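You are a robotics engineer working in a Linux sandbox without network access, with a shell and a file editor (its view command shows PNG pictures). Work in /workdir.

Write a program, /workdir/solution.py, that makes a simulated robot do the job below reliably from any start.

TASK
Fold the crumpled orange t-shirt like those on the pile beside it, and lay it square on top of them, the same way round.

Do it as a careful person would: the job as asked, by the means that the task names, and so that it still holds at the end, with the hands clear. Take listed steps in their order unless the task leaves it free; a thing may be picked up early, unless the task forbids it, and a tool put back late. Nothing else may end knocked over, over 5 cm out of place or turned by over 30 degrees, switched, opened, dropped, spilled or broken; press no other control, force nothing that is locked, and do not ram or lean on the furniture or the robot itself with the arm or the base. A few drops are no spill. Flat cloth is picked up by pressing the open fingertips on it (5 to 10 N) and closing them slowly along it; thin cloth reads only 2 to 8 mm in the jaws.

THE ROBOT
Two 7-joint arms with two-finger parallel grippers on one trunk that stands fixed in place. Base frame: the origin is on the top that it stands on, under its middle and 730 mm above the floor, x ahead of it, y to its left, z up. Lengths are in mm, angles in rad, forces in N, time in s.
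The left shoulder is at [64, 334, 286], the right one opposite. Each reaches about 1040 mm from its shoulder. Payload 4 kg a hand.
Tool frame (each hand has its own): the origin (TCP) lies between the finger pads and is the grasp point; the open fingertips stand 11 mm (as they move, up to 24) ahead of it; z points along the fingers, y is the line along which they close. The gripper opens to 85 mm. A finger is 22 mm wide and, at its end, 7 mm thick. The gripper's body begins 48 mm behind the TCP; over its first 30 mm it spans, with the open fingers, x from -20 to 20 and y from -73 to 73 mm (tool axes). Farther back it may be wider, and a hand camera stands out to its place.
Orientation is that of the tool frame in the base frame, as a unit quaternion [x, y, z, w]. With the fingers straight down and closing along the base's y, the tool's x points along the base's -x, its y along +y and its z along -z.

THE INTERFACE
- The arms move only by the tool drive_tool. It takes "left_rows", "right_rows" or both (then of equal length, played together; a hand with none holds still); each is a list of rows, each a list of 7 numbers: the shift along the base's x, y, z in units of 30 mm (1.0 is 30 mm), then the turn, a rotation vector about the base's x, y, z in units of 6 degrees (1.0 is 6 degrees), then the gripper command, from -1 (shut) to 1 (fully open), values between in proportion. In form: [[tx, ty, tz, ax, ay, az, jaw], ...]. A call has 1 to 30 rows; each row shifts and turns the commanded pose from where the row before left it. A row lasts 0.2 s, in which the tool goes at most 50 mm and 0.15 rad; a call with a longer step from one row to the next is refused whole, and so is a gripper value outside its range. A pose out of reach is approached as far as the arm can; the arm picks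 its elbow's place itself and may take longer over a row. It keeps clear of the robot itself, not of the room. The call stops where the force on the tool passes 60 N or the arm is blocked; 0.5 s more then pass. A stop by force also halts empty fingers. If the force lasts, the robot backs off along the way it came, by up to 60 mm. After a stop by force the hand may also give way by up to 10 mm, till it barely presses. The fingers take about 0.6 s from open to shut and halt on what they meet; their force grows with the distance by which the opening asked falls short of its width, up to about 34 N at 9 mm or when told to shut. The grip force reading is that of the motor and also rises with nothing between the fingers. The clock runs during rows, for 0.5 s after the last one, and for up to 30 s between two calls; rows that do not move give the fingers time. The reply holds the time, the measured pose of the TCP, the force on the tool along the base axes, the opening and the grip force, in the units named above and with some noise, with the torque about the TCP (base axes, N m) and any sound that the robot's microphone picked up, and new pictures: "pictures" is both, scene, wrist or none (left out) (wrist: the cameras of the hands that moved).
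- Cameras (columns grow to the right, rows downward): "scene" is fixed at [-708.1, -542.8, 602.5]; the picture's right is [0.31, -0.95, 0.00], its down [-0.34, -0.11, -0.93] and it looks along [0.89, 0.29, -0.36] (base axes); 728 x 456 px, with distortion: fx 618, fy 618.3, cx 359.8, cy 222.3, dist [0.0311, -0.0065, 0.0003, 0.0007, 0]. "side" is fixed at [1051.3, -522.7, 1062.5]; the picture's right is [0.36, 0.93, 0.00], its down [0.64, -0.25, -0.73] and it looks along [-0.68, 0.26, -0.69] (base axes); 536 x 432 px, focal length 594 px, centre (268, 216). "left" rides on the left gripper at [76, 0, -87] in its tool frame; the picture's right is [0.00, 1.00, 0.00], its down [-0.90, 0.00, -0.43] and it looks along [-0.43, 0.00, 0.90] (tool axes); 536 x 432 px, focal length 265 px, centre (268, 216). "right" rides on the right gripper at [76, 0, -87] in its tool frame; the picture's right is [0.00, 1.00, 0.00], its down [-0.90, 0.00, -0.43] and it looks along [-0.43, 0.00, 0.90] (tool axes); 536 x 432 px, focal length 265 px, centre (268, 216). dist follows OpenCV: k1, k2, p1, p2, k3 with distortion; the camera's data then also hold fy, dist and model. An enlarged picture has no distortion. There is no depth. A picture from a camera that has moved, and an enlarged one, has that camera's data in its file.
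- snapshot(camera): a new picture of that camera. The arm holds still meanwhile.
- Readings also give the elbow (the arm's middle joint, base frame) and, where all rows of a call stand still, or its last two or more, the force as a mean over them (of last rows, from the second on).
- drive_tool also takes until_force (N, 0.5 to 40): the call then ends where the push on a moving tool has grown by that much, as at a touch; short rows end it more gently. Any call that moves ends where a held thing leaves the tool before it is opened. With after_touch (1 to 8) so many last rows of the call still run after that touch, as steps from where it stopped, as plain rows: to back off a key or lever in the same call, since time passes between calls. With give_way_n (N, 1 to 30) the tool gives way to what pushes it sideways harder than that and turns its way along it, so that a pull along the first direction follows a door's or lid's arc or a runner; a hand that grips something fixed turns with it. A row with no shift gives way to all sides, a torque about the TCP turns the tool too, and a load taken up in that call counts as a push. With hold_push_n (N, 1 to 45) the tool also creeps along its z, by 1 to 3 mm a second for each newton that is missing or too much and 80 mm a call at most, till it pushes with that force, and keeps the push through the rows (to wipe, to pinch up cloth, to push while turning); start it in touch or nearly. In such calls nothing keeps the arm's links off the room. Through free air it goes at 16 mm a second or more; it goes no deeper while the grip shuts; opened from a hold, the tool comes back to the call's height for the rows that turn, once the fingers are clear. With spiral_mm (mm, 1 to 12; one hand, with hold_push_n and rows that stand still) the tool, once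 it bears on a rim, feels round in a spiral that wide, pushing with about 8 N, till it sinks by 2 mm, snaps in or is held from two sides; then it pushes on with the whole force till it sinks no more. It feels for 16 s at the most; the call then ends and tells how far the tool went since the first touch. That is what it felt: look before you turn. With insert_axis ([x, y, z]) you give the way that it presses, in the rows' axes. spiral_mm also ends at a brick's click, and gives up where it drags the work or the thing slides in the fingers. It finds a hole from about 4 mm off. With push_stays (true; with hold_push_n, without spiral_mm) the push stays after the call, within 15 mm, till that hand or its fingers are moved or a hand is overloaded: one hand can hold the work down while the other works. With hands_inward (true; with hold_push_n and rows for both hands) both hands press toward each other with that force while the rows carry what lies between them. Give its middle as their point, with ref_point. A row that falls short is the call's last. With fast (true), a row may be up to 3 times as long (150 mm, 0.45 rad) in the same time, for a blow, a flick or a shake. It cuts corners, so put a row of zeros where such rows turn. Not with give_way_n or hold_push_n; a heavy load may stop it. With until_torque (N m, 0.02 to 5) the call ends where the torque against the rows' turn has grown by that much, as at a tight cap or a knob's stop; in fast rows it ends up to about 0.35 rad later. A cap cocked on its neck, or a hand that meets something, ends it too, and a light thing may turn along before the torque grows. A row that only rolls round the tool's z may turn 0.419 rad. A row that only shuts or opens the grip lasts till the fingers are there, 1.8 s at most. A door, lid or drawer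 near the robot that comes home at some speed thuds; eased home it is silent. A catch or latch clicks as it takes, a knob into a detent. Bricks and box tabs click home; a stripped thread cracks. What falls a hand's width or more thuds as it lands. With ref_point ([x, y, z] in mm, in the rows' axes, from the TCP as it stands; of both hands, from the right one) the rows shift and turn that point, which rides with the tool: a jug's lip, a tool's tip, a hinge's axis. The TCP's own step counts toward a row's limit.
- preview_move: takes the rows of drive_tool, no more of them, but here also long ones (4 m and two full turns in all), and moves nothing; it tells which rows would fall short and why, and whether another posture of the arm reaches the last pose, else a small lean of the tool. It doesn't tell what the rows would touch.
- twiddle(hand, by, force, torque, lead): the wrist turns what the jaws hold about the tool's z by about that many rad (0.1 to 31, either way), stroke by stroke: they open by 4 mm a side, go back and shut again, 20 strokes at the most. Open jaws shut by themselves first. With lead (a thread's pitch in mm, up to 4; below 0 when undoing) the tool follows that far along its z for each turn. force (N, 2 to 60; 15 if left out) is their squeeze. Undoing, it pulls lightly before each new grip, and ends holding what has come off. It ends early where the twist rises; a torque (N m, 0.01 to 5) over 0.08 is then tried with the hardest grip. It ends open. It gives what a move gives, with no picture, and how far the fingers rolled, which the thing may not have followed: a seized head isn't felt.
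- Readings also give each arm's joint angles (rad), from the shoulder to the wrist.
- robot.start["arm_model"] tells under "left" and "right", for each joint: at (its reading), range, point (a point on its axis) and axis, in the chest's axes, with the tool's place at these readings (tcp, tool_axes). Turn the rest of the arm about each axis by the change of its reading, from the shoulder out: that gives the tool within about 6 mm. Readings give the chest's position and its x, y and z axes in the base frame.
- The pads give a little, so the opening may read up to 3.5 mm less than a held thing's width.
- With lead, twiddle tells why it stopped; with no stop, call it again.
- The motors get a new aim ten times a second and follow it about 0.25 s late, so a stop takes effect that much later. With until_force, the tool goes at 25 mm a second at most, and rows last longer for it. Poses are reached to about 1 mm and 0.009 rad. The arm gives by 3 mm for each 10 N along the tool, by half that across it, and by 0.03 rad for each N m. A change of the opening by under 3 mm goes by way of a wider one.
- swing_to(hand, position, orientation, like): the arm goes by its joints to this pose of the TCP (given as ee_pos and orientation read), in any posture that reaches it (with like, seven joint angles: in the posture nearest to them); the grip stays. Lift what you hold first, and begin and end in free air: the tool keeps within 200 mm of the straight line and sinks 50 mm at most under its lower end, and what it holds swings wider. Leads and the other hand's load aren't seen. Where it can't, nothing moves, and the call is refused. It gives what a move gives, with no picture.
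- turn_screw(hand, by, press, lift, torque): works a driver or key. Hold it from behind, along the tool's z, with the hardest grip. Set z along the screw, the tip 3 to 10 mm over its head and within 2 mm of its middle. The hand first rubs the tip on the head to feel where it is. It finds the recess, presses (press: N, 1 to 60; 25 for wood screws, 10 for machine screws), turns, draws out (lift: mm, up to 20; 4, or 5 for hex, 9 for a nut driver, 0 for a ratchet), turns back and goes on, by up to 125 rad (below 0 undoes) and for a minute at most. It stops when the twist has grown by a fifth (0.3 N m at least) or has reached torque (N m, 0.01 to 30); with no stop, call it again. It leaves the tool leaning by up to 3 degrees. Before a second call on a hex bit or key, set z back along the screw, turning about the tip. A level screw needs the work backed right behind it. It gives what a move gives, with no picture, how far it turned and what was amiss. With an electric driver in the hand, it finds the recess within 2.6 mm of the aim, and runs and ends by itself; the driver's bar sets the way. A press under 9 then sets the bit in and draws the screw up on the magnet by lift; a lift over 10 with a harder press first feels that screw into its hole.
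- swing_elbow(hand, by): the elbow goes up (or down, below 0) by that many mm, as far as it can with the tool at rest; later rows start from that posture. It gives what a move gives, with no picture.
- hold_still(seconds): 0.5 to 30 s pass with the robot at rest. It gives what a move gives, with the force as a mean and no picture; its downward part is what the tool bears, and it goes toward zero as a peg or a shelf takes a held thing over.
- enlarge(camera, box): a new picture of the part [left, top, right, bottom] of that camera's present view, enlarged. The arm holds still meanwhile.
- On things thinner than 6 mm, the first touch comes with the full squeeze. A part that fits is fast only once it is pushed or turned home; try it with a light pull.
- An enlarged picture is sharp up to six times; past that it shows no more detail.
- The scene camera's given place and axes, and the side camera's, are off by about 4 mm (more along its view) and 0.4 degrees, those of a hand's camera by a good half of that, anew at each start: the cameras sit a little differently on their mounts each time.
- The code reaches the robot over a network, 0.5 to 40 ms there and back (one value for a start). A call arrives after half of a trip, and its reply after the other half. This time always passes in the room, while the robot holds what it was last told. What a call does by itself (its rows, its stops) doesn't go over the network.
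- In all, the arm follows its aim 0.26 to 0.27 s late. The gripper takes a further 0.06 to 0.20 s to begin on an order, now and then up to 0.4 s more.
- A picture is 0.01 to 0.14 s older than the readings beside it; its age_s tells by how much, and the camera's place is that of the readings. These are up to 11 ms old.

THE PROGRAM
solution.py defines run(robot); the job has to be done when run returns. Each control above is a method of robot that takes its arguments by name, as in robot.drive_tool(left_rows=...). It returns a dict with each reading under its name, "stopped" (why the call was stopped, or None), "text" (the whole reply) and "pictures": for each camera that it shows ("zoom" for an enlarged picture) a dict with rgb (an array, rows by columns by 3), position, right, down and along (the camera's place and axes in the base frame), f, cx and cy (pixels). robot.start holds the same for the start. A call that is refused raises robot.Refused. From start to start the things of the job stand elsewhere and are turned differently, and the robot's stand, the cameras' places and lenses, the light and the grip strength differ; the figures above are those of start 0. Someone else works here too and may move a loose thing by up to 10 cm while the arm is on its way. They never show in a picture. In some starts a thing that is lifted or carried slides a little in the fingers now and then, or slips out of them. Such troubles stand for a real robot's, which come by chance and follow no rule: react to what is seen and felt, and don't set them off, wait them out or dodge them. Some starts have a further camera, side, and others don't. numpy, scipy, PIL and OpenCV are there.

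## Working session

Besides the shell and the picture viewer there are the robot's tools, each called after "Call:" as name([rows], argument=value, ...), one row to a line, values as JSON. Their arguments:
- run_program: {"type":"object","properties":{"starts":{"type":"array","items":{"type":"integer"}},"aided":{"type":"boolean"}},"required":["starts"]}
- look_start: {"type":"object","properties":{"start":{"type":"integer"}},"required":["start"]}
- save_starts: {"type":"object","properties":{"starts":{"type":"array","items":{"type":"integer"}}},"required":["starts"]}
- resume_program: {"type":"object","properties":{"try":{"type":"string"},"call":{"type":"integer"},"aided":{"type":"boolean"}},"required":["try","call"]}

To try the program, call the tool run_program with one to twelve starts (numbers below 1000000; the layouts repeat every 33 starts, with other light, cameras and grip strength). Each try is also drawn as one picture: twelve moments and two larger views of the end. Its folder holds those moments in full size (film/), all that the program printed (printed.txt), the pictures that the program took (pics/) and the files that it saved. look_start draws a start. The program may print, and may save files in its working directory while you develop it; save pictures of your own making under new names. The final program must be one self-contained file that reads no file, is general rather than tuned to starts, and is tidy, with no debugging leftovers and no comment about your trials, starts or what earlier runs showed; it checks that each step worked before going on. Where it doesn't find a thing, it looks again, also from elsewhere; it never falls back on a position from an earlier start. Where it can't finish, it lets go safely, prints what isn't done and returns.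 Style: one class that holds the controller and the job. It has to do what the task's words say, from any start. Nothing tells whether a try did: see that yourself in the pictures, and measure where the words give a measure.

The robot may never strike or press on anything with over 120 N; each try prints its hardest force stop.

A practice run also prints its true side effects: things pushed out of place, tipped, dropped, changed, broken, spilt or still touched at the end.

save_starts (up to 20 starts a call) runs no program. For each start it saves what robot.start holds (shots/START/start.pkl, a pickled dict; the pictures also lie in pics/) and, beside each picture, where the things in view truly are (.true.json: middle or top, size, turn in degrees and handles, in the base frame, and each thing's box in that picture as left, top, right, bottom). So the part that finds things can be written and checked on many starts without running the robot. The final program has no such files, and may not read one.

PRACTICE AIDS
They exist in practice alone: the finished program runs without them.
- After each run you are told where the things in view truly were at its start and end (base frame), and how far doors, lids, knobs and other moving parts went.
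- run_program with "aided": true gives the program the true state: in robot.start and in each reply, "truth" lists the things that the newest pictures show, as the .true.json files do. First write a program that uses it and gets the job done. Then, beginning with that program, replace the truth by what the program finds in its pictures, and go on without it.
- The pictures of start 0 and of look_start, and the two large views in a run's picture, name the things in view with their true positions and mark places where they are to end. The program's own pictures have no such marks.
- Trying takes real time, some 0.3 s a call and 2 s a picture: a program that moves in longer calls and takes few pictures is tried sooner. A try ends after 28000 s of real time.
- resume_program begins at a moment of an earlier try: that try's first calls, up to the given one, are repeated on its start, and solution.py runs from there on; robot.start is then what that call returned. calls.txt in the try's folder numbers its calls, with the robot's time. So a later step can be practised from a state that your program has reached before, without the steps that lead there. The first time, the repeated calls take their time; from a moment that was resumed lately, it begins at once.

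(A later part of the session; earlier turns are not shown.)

```bash
cd /workdir; cat src/c_motion.py src/d_job.py
```

```text
class ShirtFolder:
    """Each step raises a RuntimeError where it does not go as planned; the job then goes on from a new look."""

    def __init__(self, robot):
        self.robot, self.reply = robot, dict(robot.start)
        self.pose = {hand: self.measured(hand) for hand in HANDS}
        self.jaw = {hand: float(np.clip(self.reply[hand + "_width"], 0, 85)) for hand in HANDS}
        self.rows = {hand: [] for hand in HANDS}
        self.area, self.table = grid((300, 0), 900, 5.0), None
        self.pile, self.pile_top = None, 60.0
        self.shirt, self.corner, self.known = None, None, None
        self.pictures, self.openings, self.halvings = [], {}, {}

    # ---- moving ----

    def call(self, name, **arguments):
        reply = getattr(self.robot, name)(**arguments)
        self.reply.update(reply)
        return reply

    def measured(self, hand):
        point = np.array(self.reply[hand + "_ee_pos"], float)
        turn = Rotation.from_quat(self.reply[hand + "_orientation"])
        z = turn.apply([0, 0, 1])
        lean = np.arccos(np.clip(-z[2], -1, 1)) * heading(bearing(z))
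        x = (Rotation.from_rotvec([-lean[1], lean[0], 0]) * turn).apply([1, 0, 0])
        outward = azimuth(hand, point - HAND_LENGTH * z)
        return np.array([*point, outward + wrap(bearing(x) - outward), *lean])

    def queue(self, ways, pace=48.0, ramp=1):
        """Add rows that follow the ways at up to pace mm a row, easing in and out over ramp rows."""
        turn = 0.14 if pace < 50 else 0.25
        effort = 1e-6
        for hand, way in ways.items():
            outward = azimuth(hand, way[:, :3] - HAND_LENGTH * tool_axes(way)[2])
            way[1:, 3] = np.clip(way[:, 3], outward - 2.9, outward + 2.9)[1:]
            turns = rotation(way)
            effort = np.maximum.reduce([effort + np.zeros(len(way) - 1), length(np.diff(way[:, :3], axis=0)) / pace,
                                        (turns[1:] * turns[:-1].inv()).magnitude() / turn, np.abs(np.diff(outward)) / 0.25])
        spent = np.concatenate([[0], np.cumsum(effort)])
        for count in itertools.count(1):
            rank = np.arange(1, count + 1)
            speeds = np.minimum(1, np.minimum(rank, rank[::-1]) / (ramp + 1))
            if speeds.sum() >= spent[-1]:
                break
        for mark in np.cumsum(speeds) * spent[-1] / speeds.sum():
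            self.step({hand: np.array([np.interp(mark, spent, part) for part in way.T]) for hand, way in ways.items()})

    def step(self, poses=None):
        """Add one row that ends at these poses; the other hands stand still."""
        for hand in HANDS:
            before, after = self.pose[hand], (poses or {}).get(hand, self.pose[hand])
            turn = (rotation(after) * rotation(before).inv()).as_rotvec(degrees=True)
            self.rows[hand].append([*map(float, (after - before)[:3] / 30), *map(float, turn / 6), self.jaw[hand] / 42.5 - 1])
            self.pose[hand] = after

    def send(self, **options):
        """Play the queued rows, and make sure that the hands got there."""
        rows, self.rows = self.rows, {hand: [] for hand in HANDS}
        for first in range(0, len(rows["left"]), 30):
            batch = {hand + "_rows": rows[hand][first:first + 30] for hand in HANDS}
            steps = np.concatenate(list(batch.values()))
            fast = length(steps[:, :3]).max() > 1.65 or length(steps[:, 3:6]).max() > 1.42
            last = first + 30 >= len(rows["left"])
            reply = self.call("drive_tool", **batch, **(options if last else {}), **({"fast": True} if fast else {}))
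            if reply["stopped"]:
                raise RuntimeError(reply["stopped"])
        if max(length(self.measured(hand)[:3] - self.pose[hand][:3]) for hand in HANDS) > 25:
            raise RuntimeError("an arm fell short of its aim")

    def travel(self, goals, pace=90.0, ramp=1):
        """Queue a way round the robot's own parts; where both hands cannot go at once, they take turns."""
        floor = self.pile_top + 70
        ways, spare = route(self.pose, goals, floor)
        plans = [(spare, [ways])]
        if spare < 0 and len(goals) == 2:
            for first, second in itertools.permutations(goals):
                one, spare_one = route(self.pose, {first: goals[first]}, floor)
                two, spare_two = route({**self.pose, first: goals[first]}, {second: goals[second]}, floor)
                plans.append((min(spare_one, spare_two), [one, two]))
        spare, legs = max(plans, key=lambda plan: plan[0])
        if spare < min(-20, clearance(self.pose) - 10):
            raise RuntimeError("there is no free way for the arms")
        for ways in legs:
            self.queue(ways, pace, ramp)

    def shift(self, hands, offset, pace=48.0):
        self.queue({hand: np.array([self.pose[hand], self.pose[hand] + [*offset, 0, 0, 0]]) for hand in hands}, pace, 0)

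    def follow(self, hand, points, yaw, pace=48.0, ramp=1):
        """Queue a way along points, on which the hand turns to this yaw."""
        points = np.vstack([self.pose[hand][:3], points])
        points = ndimage.zoom(points, (24 / len(points), 1), order=1)
        way = led(hand, points, self.pose[hand], posed(hand, points[-1, :2], points[-1, 2], yaw), np.linspace(0, 1, len(points)))
        self.queue(cleared(self.pose, {hand: way})[0], pace, ramp)

    def swing(self, hand, pose):
        """Go by the joints to a pose, and arrive with the elbow up; where that is refused, stay."""
        wrist, side = pose[:3] - HAND_LENGTH * tool_axes(pose)[2], -np.sign(SHOULDER[hand][1])
        _, upper, fore = elbow_angles(length(wrist[:2] - SHOULDER[hand][:2]), wrist[2] - SHOULDER[hand][2])
        turn = azimuth(hand, wrist)
        like = [side * turn, np.pi / 2 - upper, 0, upper - fore, 0, fore + np.pi / 2 - length(pose[4:]), side * (pose[3] - turn)]
        try:
            self.call("swing_to", hand=hand, position=pose[:3].tolist(), orientation=rotation(pose).as_quat().tolist(),
                      like=[float(angle) for angle in like])
        except self.robot.Refused:
            return
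        self.pose[hand] = self.measured(hand)

    @staticmethod
    def aside(hand):
        return outlook(hand, 0.25 * np.sign(SHOULDER[hand][1]), 460.0, 0.1, 400.0)

    # ---- gripping ----

    def pinch(self, grips, opening=38.0, others=None):
        """Make sure from above that the cloth is still there, press the open fingertips on it and close them slowly."""
        lift = np.array([0, 0, 70.0, 0, 0, 0])
        self.look({hand: grip + lift for hand, grip in grips.items()}, others)
        self.check_unmoved(grips)
        for _ in range(2):
            self.jaw.update(dict.fromkeys(grips, opening))
            for share in (0.85, 0.5, 0.18, 0):
                self.step({hand: grip + share * lift for hand, grip in grips.items()})
            for share in np.linspace(0, 1, 6):
                self.jaw.update(dict.fromkeys(grips, opening * (1 - share)))
                self.step({hand: grip + (0.25 - 1.25 * share) / 70 * lift for hand, grip in grips.items()})
            self.send()
            grips = {hand: grip for hand, grip in grips.items() if not self.holds(hand)}
            if not grips:
                return
            opening += 12
            self.jaw.update(dict.fromkeys(grips, opening))
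            self.shift(grips, (0, 0, 40))
        raise RuntimeError("the fingers closed on nothing")

    def holds(self, hand):
        return self.jaw[hand] == 0 and self.reply[hand + "_width"] > 1.2

    def check_hold(self, *hands):
        if not all(map(self.holds, hands)):
            raise RuntimeError("the cloth slipped out of the fingers")

    def release(self, hands, opening=24.0):
        self.step()
        self.jaw.update(dict.fromkeys(hands, opening))
        self.step()
        self.step()
        self.shift(hands, (0, 0, 60), 31.0)

    def drape(self, ways, pace):
        """Carry the cloth to its site, lay it down leg by leg and let it go."""
        self.queue({hand: way[:TRANSIT + 1] for hand, way in ways.items()}, 65.0, 2)
        self.send()
        self.check_hold(*ways)
        for first in range(TRANSIT, len(ways["left"]) - 1, LEG):
            self.queue({hand: way[first:first + LEG + 1] for hand, way in ways.items()}, pace)
        self.release(HANDS)
        self.send()

    # ---- looking ----

    def look(self, poses, others=None):
        """Take the open hands to these poses and keep their pictures, with the robot itself masked out."""
        self.jaw.update(dict.fromkeys(poses, 85.0))
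        self.travel({**(others or {}), **poses})
        self.send(pictures="wrist")
        self.pictures = [self.sorted_out(hand) for hand in poses]
        for hand in HANDS:
            if self.jaw[hand] and self.pose[hand][2] > 250 and abs(self.reply[hand + "_joint angles"][2]) > 0.6:
                self.swing(hand, self.pose[hand])
        return self.pictures

    def sorted_out(self, hand):
        picture = dict(self.reply["pictures"][hand])
        other = arm_shape(OTHER[hand], self.pose[OTHER[hand]])[0]
        robot = own_fingers(picture) | hidden(picture, other, ARM_RADII + 5)
        return {**picture, "materials": materials(picture) * ~robot[..., None], "light": tints(picture)[..., 2].copy()}

    def look_at(self, point, **view):
        hand = min(HANDS, key=lambda hand: abs(length(point - SHOULDER[hand][:2]) - 400))
        return self.look({hand: vantage(hand, point, **view)}, {OTHER[hand]: self.aside(OTHER[hand])})

    def inside(self, points):
        """How far points lie inside the table's edge."""
        return sample(self.table + 1000, self.area, points) - 1000

    def off_pile(self, points):
        return beyond(points, self.pile, PACKET)

    def shirt_map(self, centre, reach, z=6.0):
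        """Cells round a place at height z, the shirt on them, a field (1 on it, -1 off it, 0 unknown) and its print."""
        cells = grid(centre, reach)
        cloth, bare, printed = cloth_map(self.pictures, cells, z)
        if z < self.pile_top:
            for picture, height in itertools.product(self.pictures, np.linspace(z, self.pile_top, 3)):
                eye = np.asarray(picture["position"])
                cloth &= self.off_pile(cells + (eye[:2] - cells) * (height - z) / (eye[2] - z)) > 14
        inside = self.inside(cells)
        cloth = biggest(cloth & (inside > -60))
        field = cloth * 1.0 - (bare & (inside > 0))
        self.known = cells, field, z
        return cells, cloth, field, printed & cloth

    def check_unmoved(self, grips):
        cells, field, z = self.known
        for grip in grips.values():
            near = length(cells - grip[:2]) < 60
            orange, wood, _ = np.any([layers(picture, cells[near][None], z) for picture in self.pictures], 0)[:, 0]
            agreement = (orange * 1.0 - wood) * field[near]
            if (agreement < 0).sum() > 0.3 * max((agreement != 0).sum(), 300):
                raise RuntimeError("the shirt has been moved")

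    def see_pile(self, place):
        """Look at the print on the pile from two sides, which tells its frame and its height. Tell whether it is there."""
        sightings = []
        for side in (-80, 80):
            hand = min(HANDS, key=lambda hand: abs(length(place - SHOULDER[hand][:2]) - 400))
            picture, = self.look_at(place + side * heading(azimuth(hand, place) + np.pi / 2), z=330.0, ahead=60.0)
            cells = grid(place, 260)
            cloth, _, printed = cloth_map([picture], cells, self.pile_top)
            frame, match = find_print(cells, printed)
            off = beyond(cells, frame, PACKET)
            if match < 0.25 or cloth[off < -10].mean() < 0.8 or cloth[np.abs(off - 45) < 15].mean() > 0.5:
                return False
            sightings.append((picture["position"], [*placed([WORDS], frame)[0], self.pile_top]))
        *words, self.pile_top = crossing(*np.swapaxes(sightings, 0, 1))
        self.pile = np.array([*placed([-WORDS], (*words, frame[2]))[0], frame[2]])
        return True

    def survey(self):
        """Find the table, the pile and the shirt, looking in more directions until all are seen."""
        seen, cells = [], grid((300, 0), 900, 5.0)
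        for hand in HANDS:
            self.swing(hand, outlook(hand, -0.45 * np.sign(SHOULDER[hand][1]), 260.0, 0.5, 500.0))
        for turn, radius, lean in ((-0.45, 260.0, 0.5), (0.45, 300.0, 0.6), (1.2, 240.0, 0.3), (-1.55, 160.0, 0.22)):
            seen += self.look({hand: outlook(hand, turn * np.sign(SHOULDER[hand][1]), radius, lean, 500.0) for hand in HANDS})
            self.table = depth_inside(table_map(seen, self.area), 5.0)
            cloth, _, printed = cloth_map(seen, cells, 30.0)
            labels, count = ndimage.label(ndimage.binary_opening(cloth & (self.inside(cells) > -150), iterations=5))
            heaps = sorted((labels == label for label in range(1, count + 1)), key=lambda heap: -heap.sum())[:3]
            heaps = [heap for heap in heaps if heap.sum() > 500]
            if len(heaps) > 1 and turn != -0.45:
                break
        for heap in sorted(heaps, key=lambda heap: -(printed & heap).sum()):
            if self.see_pile(cells[heap].mean(0)):
                break
        else:
            raise RuntimeError("the pile is not to be seen")
        self.pictures = seen = seen + self.pictures
        cells, cloth, _, _ = self.shirt_map((300, 0), 900, 15.0)
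        if cloth.sum() < 1500:
            raise RuntimeError("the shirt is not to be seen")
        self.shirt = cells[cloth].mean(0)
        self.table = depth_inside(table_map(seen + self.look_at(self.shirt, ahead=60.0), self.area), 5.0)
        self.plan()

    # ---- planning ----

    def slack(self, poses):
        """The arms' margins, also to the pile and to whatever may stand beside the table."""
        found = [margins(poses)]
        for hand, pose in poses.items():
            centres, radii = arm_shape(hand, pose)[0][..., 4:, :], ARM_RADII[4:]
            xy, above = centres[..., :2], centres[..., 2] - radii
            found += [np.maximum(self.inside(xy) + 40 - radii, above - 220),
                      np.maximum(self.off_pile(xy) - radii, above - self.pile_top + 15)]
        return np.concatenate(found, -1)

    def strain(self, frames, moment):
        """What it costs the arms to be at these (across, along, z, turn) of each frame; a z of 0 stands for a pinch."""
        poses, costs = {}, 0
        for hand, (across, along, z, turn) in moment.items():
            xy = placed([(across, along)], frames)[:, 0]
            yaw = facing(hand, xy, frames[:, 2] + turn, 2.6)
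            poses[hand] = posed(hand, xy, z, yaw) if z else pinch_pose(hand, xy, yaw)
            costs += (1500 if z else 6000) * length(poses[hand][:, 4:]) ** 2 + lack(xy[:, :1], 80)
            costs += lack(length(xy - SHOULDER[hand][:2])[:, None], 230) / 4
        return costs + lack(self.slack(poses), 40)

    def site(self, cloth, overhang, stages, near):
        """The cost and the best frame for a step with these moments, if possible near another frame.

        cloth: the points that the shirt covers, each of which may pass the edge of the free table by its overhang.
        """
        trunk = trunk_distance(np.dstack([self.area, np.full(self.table.shape, 50)]))
        free = np.minimum.reduce([self.table, self.off_pile(self.area) - 15, trunk]) + 1000

        def best_of(frames):
            room = sample(free, self.area, placed(cloth, frames)) - 1000
            costs = (80 * lack(room + overhang, 0) + 2 * (np.maximum(20 - room, 0) ** 2).sum(-1)) / len(cloth)
            costs += 400 * wrap(frames[:, 2] - near[2]) ** 2 + 0.004 * length(frames[:, :2] - near[:2]) ** 2
            for moment, count in zip(stages, itertools.chain((4000, 1500), itertools.repeat(700))):
                keep = np.argsort(costs)[:count]
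                frames, costs = frames[keep], costs[keep] + self.strain(frames[keep], moment)
            return costs.min(), frames[np.argmin(costs)]

        origins = self.area[::7, ::7][(self.table[::7, ::7] > -10) & (self.area[::7, ::7, 0] > 40) & (length(self.area[::7, ::7]) < 750)]
        cost, frame = best_of(np.array([(*xy, angle) for xy in origins for angle in np.arange(-np.pi, np.pi, 0.2)]))
        for step in (12.0, 4.0):
            cost, frame = best_of(frame + np.array(list(itertools.product(range(-3, 4), repeat=3))) * step * [1, 1, 0.005])
        return cost, frame

    def plan(self):
        """Choose where on the table each step takes place, from the last one back to the first."""
        def last_cost(option):
            return sum(self.strain(self.pile[None], moment)[0] for moment in moments(*option, side_steps(self.pile_top)))

        lasts = sorted(itertools.product(ORDERS, map(side_holds, (1, -1))), key=last_cost)[:2]
        cloth = covering(CHEST)
        overhang = 0.6 * np.maximum(np.abs(cloth[:, 0]) - 135, 0) - 15
        for hands in ORDERS:
            sites = [self.site(cloth, overhang, moments(*last, [(0, 0)]) + moments(hands, SHOULDER_HOLDS, halving_steps()[::-1]), self.pile)
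                     for last in lasts]
            self.halvings[hands] = min(((cost + last_cost(last), frame) for (cost, frame), last in zip(sites, lasts)), key=lambda site: site[0])

        cloth = covering(np.vstack([(175, -290), CHEST[1:-2], (-210, 30)]))
        overhang = np.minimum(60, 0.7 * length(cloth - np.clip(cloth, SHOULDER_HOLDS[1], SHOULDER_HOLDS[0])) - 45)
        trail = covering(np.array([(0, -10), (70, 50), (80, 300), (0, 380), (-80, 300), (-70, 50)], float))
        for hem, top in ORDERS:
            stages = moments((hem, top), DIAGONAL_HOLDS, DIAGONAL_STEPS[::-1])
            sites = [(later, self.site(cloth, overhang, moments(hands, SHOULDER_HOLDS, [(0, 0)]) + stages, halving))
                     for hands, (later, halving) in self.halvings.items()]
            cost, diagonal = min(((later + cost, frame) for later, (cost, frame) in sites), key=lambda site: site[0])
            ends = placed(DIAGONAL_HOLDS, diagonal)
            stages = [{hem: (-25, 50, 0, 0), top: (*TRAIL_END, 0)}, {hem: (25, 50, 0, 0)}, {top: (*TRAIL_START, 0)}]
            more, frame = self.site(trail, 0.15 * trail[:, 1] - 40, stages, np.array([*ends[0], bearing(ends[1] - ends[0])]))
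            self.openings[top] = cost + more, frame, diagonal

    def smoothed(self, ways):
        """The cost and the ways of a carry, with the hands' lean and the course of the transit eased."""
        steps = np.arange(len(ways["left"]))
        leans = np.eye(12).reshape(12, 2, 1, 6)[[4, 5, 10, 11]] * NUDGE * np.ones((len(steps), 1))
        shifts = np.eye(2, 6)[:, None, None] * np.sin(np.pi * np.minimum(steps / TRANSIT, 1))[:, None] * np.ones((2, 1, 1))
        ways = eased(ways, np.concatenate([leans, shifts]), lambda tried: lack(self.slack(tried), 30), np.arange(0.5, 6))
        return self.carry_cost(ways), ways

    def carry_cost(self, ways):
        return lack(self.slack(ways), 30).mean() + sum(500 * (way[:, 4:] ** 2).mean() for way in ways.values())

    # ---- the job ----

    def trail_yaw(self, top):
        """The yaw with which a hand lays the trail; it is undone by TRAIL_TWIST on the way to the diagonal."""
        _, trail, diagonal = self.openings[top]
        hem, tip = placed(DIAGONAL_HOLDS, diagonal)
        return grip_yaw(top, trail[:2], trail[2] + TRAIL_TWIST, tip, wrap(bearing(tip - hem) - trail[2]) - TRAIL_TWIST)

    def pick_up(self, points, level):
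        """Take the shirt by a corner that is known, or else by the tip that sticks out most."""
        self.shirt = points.mean(0)
        away = length(points - self.shirt)
        if self.corner is not None:
            away -= 3 * np.maximum(length(points - self.corner) - 60, 0)
        hold, outward = tip_hold(points, points[np.argmax(away)], 16.0)

        def grip(hand):
            yaw = outward + self.trail_yaw(hand) - self.openings[hand][1][2] - TRAIL_TWIST
            return pinch_pose(hand, hold, azimuth(hand, hold) + np.clip(wrap(yaw - azimuth(hand, hold)), -2.75, 2.75), level)

        top = min(HANDS, key=lambda hand: self.openings[hand][0] + 10 * lack(self.slack({hand: grip(hand)}), 25) + 6000 * length(grip(hand)[4:]) ** 2)
        self.corner = None
        self.pinch({top: grip(top)}, 40.0, {OTHER[top]: self.aside(OTHER[top])})

    def spread(self, top):
        """Let the shirt hang from one hand, trail it, take its lowest corner too and lay it down stretched between both."""
        hem, (_, trail, diagonal), yaw = OTHER[top], self.openings[top], self.trail_yaw(top)
        if self.pose[hem][2] < 300 or not self.jaw[hem]:
            self.release([hem], 40.0)
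            self.travel({hem: self.aside(hem)})
        here, (start, end) = self.pose[top][:3], placed([TRAIL_START[:2], TRAIL_END[:2]], trail)
        centre = self.shirt if here[2] < 150 else here[:2]
        self.follow(top, [[*blend(here[:2], centre, 0.6), max(220, here[2])], [*blend(centre, start, 0.4), max(480, here[2])],
                          [*start, TRAIL_START[2]]], yaw, 80.0, 2)
        self.shirt = start
        self.send()
        self.check_hold(top)
        self.step()
        self.follow(top, [[*end, TRAIL_END[2]]], yaw)
        self.look({hem: vantage(hem, placed([(0, 60)], trail)[0], 280.0, 70.0)})
        self.check_hold(top)

        cells, cloth, _, _ = self.shirt_map(placed([(0, 100)], trail)[0], 260)
        if cloth.sum() < 300:
            self.release([top], 40.0)
            raise RuntimeError("the trail is not to be seen")
        points = cells[cloth]
        along = local(points, trail)[:, 1]
        hold, outward = tip_hold(points[along < along.min() + 150], points[np.argmin(along)], 32.0)
        keys = bar_keys(diagonal, DIAGONAL_HOLDS, DIAGONAL_STEPS, 34 + 0.85 * max(along.min() - 45, 0))
        angle, ends = keys[0][3], placed(DIAGONAL_HOLDS, diagonal)
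        turn = wrap(angle - outward - np.pi)
        hem_yaw = grip_yaw(hem, hold, outward, ends[0], turn)
        self.pinch({hem: pinch_pose(hem, hold, hem_yaw)})
        turns = {hem: hem_yaw + turn - angle, top: yaw - TRAIL_TWIST + wrap(angle - trail[2]) - angle}
        self.shirt, self.corner = diagonal[:2], ends[0]
        self.drape(self.smoothed(bar_ways({hem: self.pose[hem], top: self.pose[top]}, keys[:1], keys[1:], turns))[1], 48.0)

    def refold(self, options, steps, level, opening):
        """Pinch two holds, lift the shirt by them and lay it down by the steps.

        options: the hands, the two places where they pinch, which holds of the shirt those are, and the frame to lay it in.
        """
        tries = []
        for (hands, places, holds, frame), flips in itertools.product(options, itertools.product((0, np.pi), repeat=2)):
            keys, angle = bar_keys(frame, holds, steps, SAG), bearing(places[1] - places[0])
            grips = {hand: pinch_pose(hand, place, facing(hand, place, angle + flip + GRIP_TURN, np.pi), level)
                     for hand, place, flip in zip(hands, places, flips)}
            rise = [*blend(places.mean(0), self.shirt, 0.6), keys[0][2] - 20, angle, keys[0][4]]
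            tries.append((bar_ways(grips, [rise, keys[0]], keys[1:]), grips, frame))
        tries = sorted(tries, key=lambda tried: self.carry_cost(tried[0]))[:3]
        (_, ways), grips, frame = min(((self.smoothed(ways), *rest) for ways, *rest in tries), key=lambda tried: tried[0][0])
        self.pinch(grips, opening)
        self.shirt, self.corner = frame[:2], None
        self.drape(ways, PACE)

    def halve(self, frame, chest_up, level):
        """Lift the shirt by its shoulders and lay it to and fro, so that its lower half ends under its chest."""
        places = placed(SHOULDER_HOLDS if chest_up else SHOULDER_HOLDS[::-1], frame)
        best = min(cost for cost, _ in self.halvings.values())
        options = [(hands, places, SHOULDER_HOLDS, site) for hands, (cost, site) in self.halvings.items()]
        self.refold(options, halving_steps(), level, SHOULDER_OPENING)

    def lay_on_pile(self, frame, points, level):
        """Lift the halved shirt by one side's fold and lay it to and fro on the pile, so that both sides end underneath."""
        fold, collar = np.mean([extent(points, across) for across in (-60, 60)], 0)
        goal = np.array([*placed([(0, -(fold + collar) / 2)], self.pile)[0], self.pile[2]])
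        options = []
        for hands, side in itertools.product(ORDERS, (1, -1)):
            holds = side_holds(side, SIDE_HOLDS + [(0, extent(points, side * 90)[0] + PACKET[1]), (0, 0)])
            options.append((hands, placed(holds, frame), holds, goal))
        self.refold(options, side_steps(self.pile_top), level, SIDE_OPENING)

    def advance(self):
        """See how the shirt lies and take the step that comes next. Tell whether the job is done."""
        for hand in sorted(filter(self.holds, HANDS), key=lambda hand: self.openings[hand][0]):
            self.spread(hand)
            return False
        if not self.openings:
            self.survey()
        else:
            self.look_at(self.shirt, **({"z": 330.0, "ahead": 60.0} if self.off_pile(self.shirt) < 0 else {}))
        level = self.pile_top + 8 if self.off_pile(self.shirt) < 0 else 0.0
        cells, cloth, field, printed = self.shirt_map(self.shirt, 380, level + 6)
        if cloth.sum() < 1500:
            self.openings = {}
            raise RuntimeError("the shirt is not where it was")
        self.shirt = cells[cloth].mean(0)
        frame, match = find_print(cells, printed)
        points = local(cells[cloth], frame)
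        if match > 0.25 and all(abs(extent(points, across)[0] + PACKET[1]) < FOLD_TOLERANCE for across in (-75, 0, 75)):
            if level and self.off_pile(cells[cloth]).max() < 30 and abs(wrap(frame[2] - self.pile[2])) < 0.15:
                return True
            self.lay_on_pile(frame, points, level)
            return False
        frame, score = fit_outline(cells, field, SHOULDERS, np.arange(-np.pi, np.pi, 0.13))
        if score > 0.68:
            self.halve(frame, printed.sum() > 80, level)
        else:
            self.pick_up(cells[cloth], level)
        return False

    def run(self):
        for _ in range(STEPS):
            try:
                if self.advance():
                    return
            except (RuntimeError, self.robot.Refused) as trouble:
                print("Going on from a new look:", trouble)
                self.rows = {hand: [] for hand in HANDS}
                self.pose = {hand: self.measured(hand) for hand in HANDS}
        print("Not done: the shirt does not lie folded and square on the pile.")


SAG, GRIP_TURN, PACE, SHOULDER_OPENING, SIDE_OPENING, FOLD_TOLERANCE, STEPS = 5.0, 0.0, 30.0, 38.0, 44.0, 24.0, 14
```

```bash
cd /workdir; cat src/dev_log.py dev/e8.py dev/st.py; ls runs/012_start43 runs/012_start43/* | head -60; du -sh runs shots
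```

```text
import time as _time, sys as _sys, traceback as _tb
_LOG = []


def note(*a):
    with np.printoptions(precision=2, suppress=True, linewidth=220):
        print(*a, file=_LOG[0], flush=True)


def _logged(name):
    f = globals()[name]

    def g(*a, **k):
        r = f(*a, **k); note('  >', name, r); return r
    globals()[name] = g


for _n in ('find_print', 'fit_outline', 'tip_hold', 'crossing'): _logged(_n)


class DevMixin:
    def __init__(self, robot):
        self._t0 = _time.time(); self._n = 0; _LOG[:] = [open('log.txt', 'w')]; self.stage = 'start'; self._cpu = _time.process_time()
        super().__init__(robot)

    def call(self, name, **k):
        cpu = _time.process_time() - self._cpu
        try: r = super().call(name, **k)
        except Exception as e: note('REFUSED', name, e); raise
        self._n += 1
        if name in ('snapshot', 'enlarge'):
            note(f'#{self._n} {name} {k}')
        else:
            n = len(k.get('left_rows', k.get('right_rows', [])))
            note(f"#{self._n} [{_time.time()-self._t0:.0f} t={r.get('t')} cpu {cpu:.1f}] {name} n={n}", {a: b for a, b in k.items() if 'rows' not in a and name == 'drive_tool'})
            for h in HANDS:
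                if h + '_ee_pos' in r:
                    m = self.measured(h)
                    note(f"     {h[0]} {m[:3].round()} {m[3:].round(2)} err {(m-self.pose[h])[:3].round(1)} {np.degrees((rotation(m)*rotation(self.pose[h]).inv()).magnitude()):.1f} F{r[h+'_wrist_force']} w{r[h+'_width']} g{r[h+'_grasp_force']} q{np.round(r[h+'_joint angles'],2)}")
            for l in r['text'].split('\n'):
                if not l.startswith(('t:', 'left_', 'right_', 'chest', 'left joints', 'right joints')) and l: note('     !', l[:300])
        for t in r.get('truth', []):
            if 'crew' in t['name']:
                self.truth = t; note('     TRUTH', {a: b for a, b in t.items() if a not in ('name', 'box')})
            elif t['centre'][2] > 45: self.true_pile = t
        self._cpu = _time.process_time()
        return r

    def true_points(self, frame):
        if not hasattr(self, 'truth'): return ''
        return 'abcdn ' + str(local(np.array(self.truth['own_corners'] + [self.truth['neck']], float)[:, :2], frame).round().tolist())

    def shot(self, tag, cams=False):
        note('SHOT', tag, self._n)
        if cams:
            for cam in ('scene', 'side'):
                if cam in self.robot.start['pictures']: self.call('snapshot', camera=cam)

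    def shirt_map(self, centre, reach, z=6.0):
        r = super().shirt_map(centre, reach, z); who = _sys._getframe(1).f_code.co_name
        if who != 'survey':
            self.shot('trail' if who == 'spread' else 'after ' + self.stage, who == 'advance' and self.stage in ('halve', 'lay_on_pile'))
            f, m = find_print(r[0], r[3])
            if m > .2:
                p = local(r[0][r[1]], f)
                note('  extents', [np.round(extent(p, x)).tolist() for x in (-150, -90, 0, 90, 150)], 'widths', [np.round(extent(p[:, ::-1], x)).tolist() for x in (-100, -40, 20, 70)], self.true_points(f))
                if z > 40: note('  END print', local(f[:2], self.pile).round(), round(wrap(f[2] - self.pile[2]), 2), 'out', self.off_pile(r[0][r[1]]).max().round(), self.true_points(self.pile))
        return r

    def check_unmoved(self, grips):
        self.shot('hover ' + self.stage); super().check_unmoved(grips)

    def plan(self):
        t = _time.process_time(); super().plan()
        note('pile', self.pile, round(self.pile_top, 1), getattr(self, 'true_pile', None)); note('plans', round(_time.process_time() - t, 1), self.halvings, self.openings)

    def drape(self, ways, pace):
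        s = self.slack(ways); note('  drape', list(ways), 'least margin', s.min().round(), 'at', np.unravel_index(s.argmin(), s.shape), 'lean', max(length(w[:, 4:]).max() for w in ways.values()).round(2))
        super().drape(ways, pace)

    def advance(self):
        try: return super().advance()
        except (RuntimeError, self.robot.Refused) as e:
            note('TROUBLE', e); self.troubles = getattr(self, 'troubles', 0) + 1; self.shot('trouble', True); raise


def _staged(name):
    def g(self, *a, **k):
        self.stage = name; note('STAGE', name, [x for x in a if np.size(x) < 4]); self.stages = getattr(self, 'stages', []) + [name]
        return getattr(ShirtFolder, name)(self, *a, **k)
    setattr(DevMixin, name, g)


for _n in ('pick_up', 'spread', 'halve', 'lay_on_pile'): _staged(_n)


# shoulder hold, grip turn, high pull, halving dz, side opening, side dz, side overshoot, pace
VARIANTS = [((110, 71), 0., 0, 0, 44., 0, 0, 30.),
            ((110, 71), 0., 1, 0, 44., 10, 0, 30.),
            ((128, 53), 0., 0, 0, 44., 0, 15, 30.),
            ((128, 53), 0., 1, 0, 56., 10, 15, 30.),
            ((95, 78), 0., 0, 0, 56., 0, 0, 30.),
            ((95, 78), 0., 1, 0, 34., 10, 0, 30.),
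            ((128, 65), np.pi / 2, 0, 0, 44., 0, 0, 22.),
            ((128, 65), np.pi / 2, 1, 0, 44., 10, 0, 22.),
            ((110, 74), np.pi / 2, 0, 0, 56., 0, -15, 30.),
            ((145, 55), np.pi / 2, 1, 0, 34., 10, -15, 30.),
            ((150, 42), 0., 1, 0, 44., 0, 0, 40.),
            ((100, 80), np.pi / 2, 0, 0, 44., 10, 0, 40.)]
KEY = [(356.9, 118.5), (456.1, 58.2), (452.5, 82.3), (537.9, 75.5), (441.3, 129.3, 298.8), (455.3, 62.3), (441.1, 129.5, 301.1), (451.4, 86.8), (441.9, 126.4), (452.7, 81.1), (366.3, 85.3), (535.9, 90.6)]


class Dev(DevMixin, ShirtFolder):
    def halve(self, *a):
        globals()['GRIP_TURN'] = self.grip_turn
        try: DevMixin.halve(self, *a)
        finally: globals()['GRIP_TURN'] = 0.

    def send(self, **options):
        if _sys._getframe(1).f_code.co_name == 'drape' and not self.jaw['left']:
            super().send(pictures='wrist'); self.shot('hang ' + self.stage, self.stage != 'spread')
        else: super().send(**options)

    def lay_on_pile(self, *a):
        if 'lay_on_pile' in self.stages: raise KeyboardInterrupt
        DevMixin.lay_on_pile(self, *a)

    def pick_up(self, *a):
        if 'halve' in getattr(self, 'stages', []): raise KeyboardInterrupt
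        DevMixin.pick_up(self, *a)

    def go(self):
        global DIAGONAL_STEPS, SHOULDER_HOLDS, SIDE_OPENING, PACE, FOLD_TOLERANCE, STEPS, halving_steps, side_steps
        c = self.robot.start['left_ee_pos']
        v = int(np.argmin([np.abs(np.subtract(k, c[:len(k)])).sum() for k in KEY])) % len(VARIANTS); print('variant', v); note('variant', v, VARIANTS[v])
        sh, self.grip_turn, high, dz, SIDE_OPENING, sdz, over, PACE = VARIANTS[v]
        SHOULDER_HOLDS = np.array([sh, (-sh[0], sh[1])], float); FOLD_TOLERANCE = 45; STEPS = 6

        if v % 3 == 2: DIAGONAL_STEPS = [(372., 400.), (30., 55.)]

        def halving_steps():
            s = zigzag(sh[1] - HEM[1], sh[1] + PACKET[1])
            return s[:2] + [(-14, 85)] * high + s[2:]

        def side_steps(level):
            s = zigzag(376, 213, level); s[1] = (s[1][0] - over, s[1][1] + sdz); return s
        try: self.run()
        except KeyboardInterrupt: pass
        except Exception as e: note(_tb.format_exc()); print('ENDED', repr(e)[:150])
        print(getattr(self, 'stages', None))


def run(robot):
    Dev(robot).go()
# st.py RUNGLOB tags cols scale [x0 x1 y0 y1]: top views of the wrist pictures taken before each SHOT tag
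import sys,glob,re; sys.path.insert(0,'dev')
import numpy as np,cv2
from sh import top,sheet
def stages(run):
    groups={}
    for f in sorted(glob.glob(run+'/pics/*.png')):
        if '/000_' not in f and ('left' in f or 'right' in f): groups.setdefault(f.split('/')[-1][:3],[]).append(f)
    wr=list(groups.values()); k=-1; res={}; new=False; truth=None
    for l in open(run+'/log.txt'):
        if 'TRUTH {' in l: truth=eval(l[l.index('{'):])
        if l.startswith('#') and ("'camera': 'left'" in l or "'camera': 'right'" in l or 'pictures' in l): k+=1; new=True
        if l.startswith('SHOT') and new and k<len(wr):
            tag=l[5:].rsplit(' ',1)[0]
            while tag in res: tag+="'"
            res[tag]=(wr[k],truth); new=False
    return res
def natural(g): return sorted(glob.glob(g),key=lambda r:(r[:8],int(re.findall(r'\d+',r)[1])))
if __name__=='__main__':
    tiles=[]
    runs=[r for g in sys.argv[1].split(',') for r in natural(g)]
    x0,x1,y0,y1=map(float,sys.argv[5:9]) if len(sys.argv)>5 else (620,40,200,-440)
    sc=float(sys.argv[4])
    for run in runs:
        S=stages(run)
        for tag in sys.argv[2].split(','):
            if tag not in S: continue
            f,tr=S[tag]
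            a=top(f,x0=x0,x1=x1,y0=y0,y1=y1,sc=sc,z=70 if tag.startswith(('end','laid')) else 6)
            if tr:
                for n,p in zip('abcdn',tr['own_corners']+[tr['neck']]):
                    q=(int((y0-p[1])/sc),int((x0-p[0])/sc)); cv2.circle(a,q,2,(0,255,255),-1); cv2.putText(a,n,(q[0]+3,q[1]-3),0,.45,(0,255,255),1)
            cv2.putText(a,run[9:]+' '+tag,(4,16),0,.55,(0,255,0),1); tiles.append(a)
    sheet(tiles,int(sys.argv[3]))
runs/012_start43/calls.txt
runs/012_start43/film.png
runs/012_start43/log.txt
runs/012_start43/printed.txt
runs/012_start43/solution.py

runs/012_start43:
calls.txt
film.png
log.txt
printed.txt
solution.py
115M	runs
141M	shots
```

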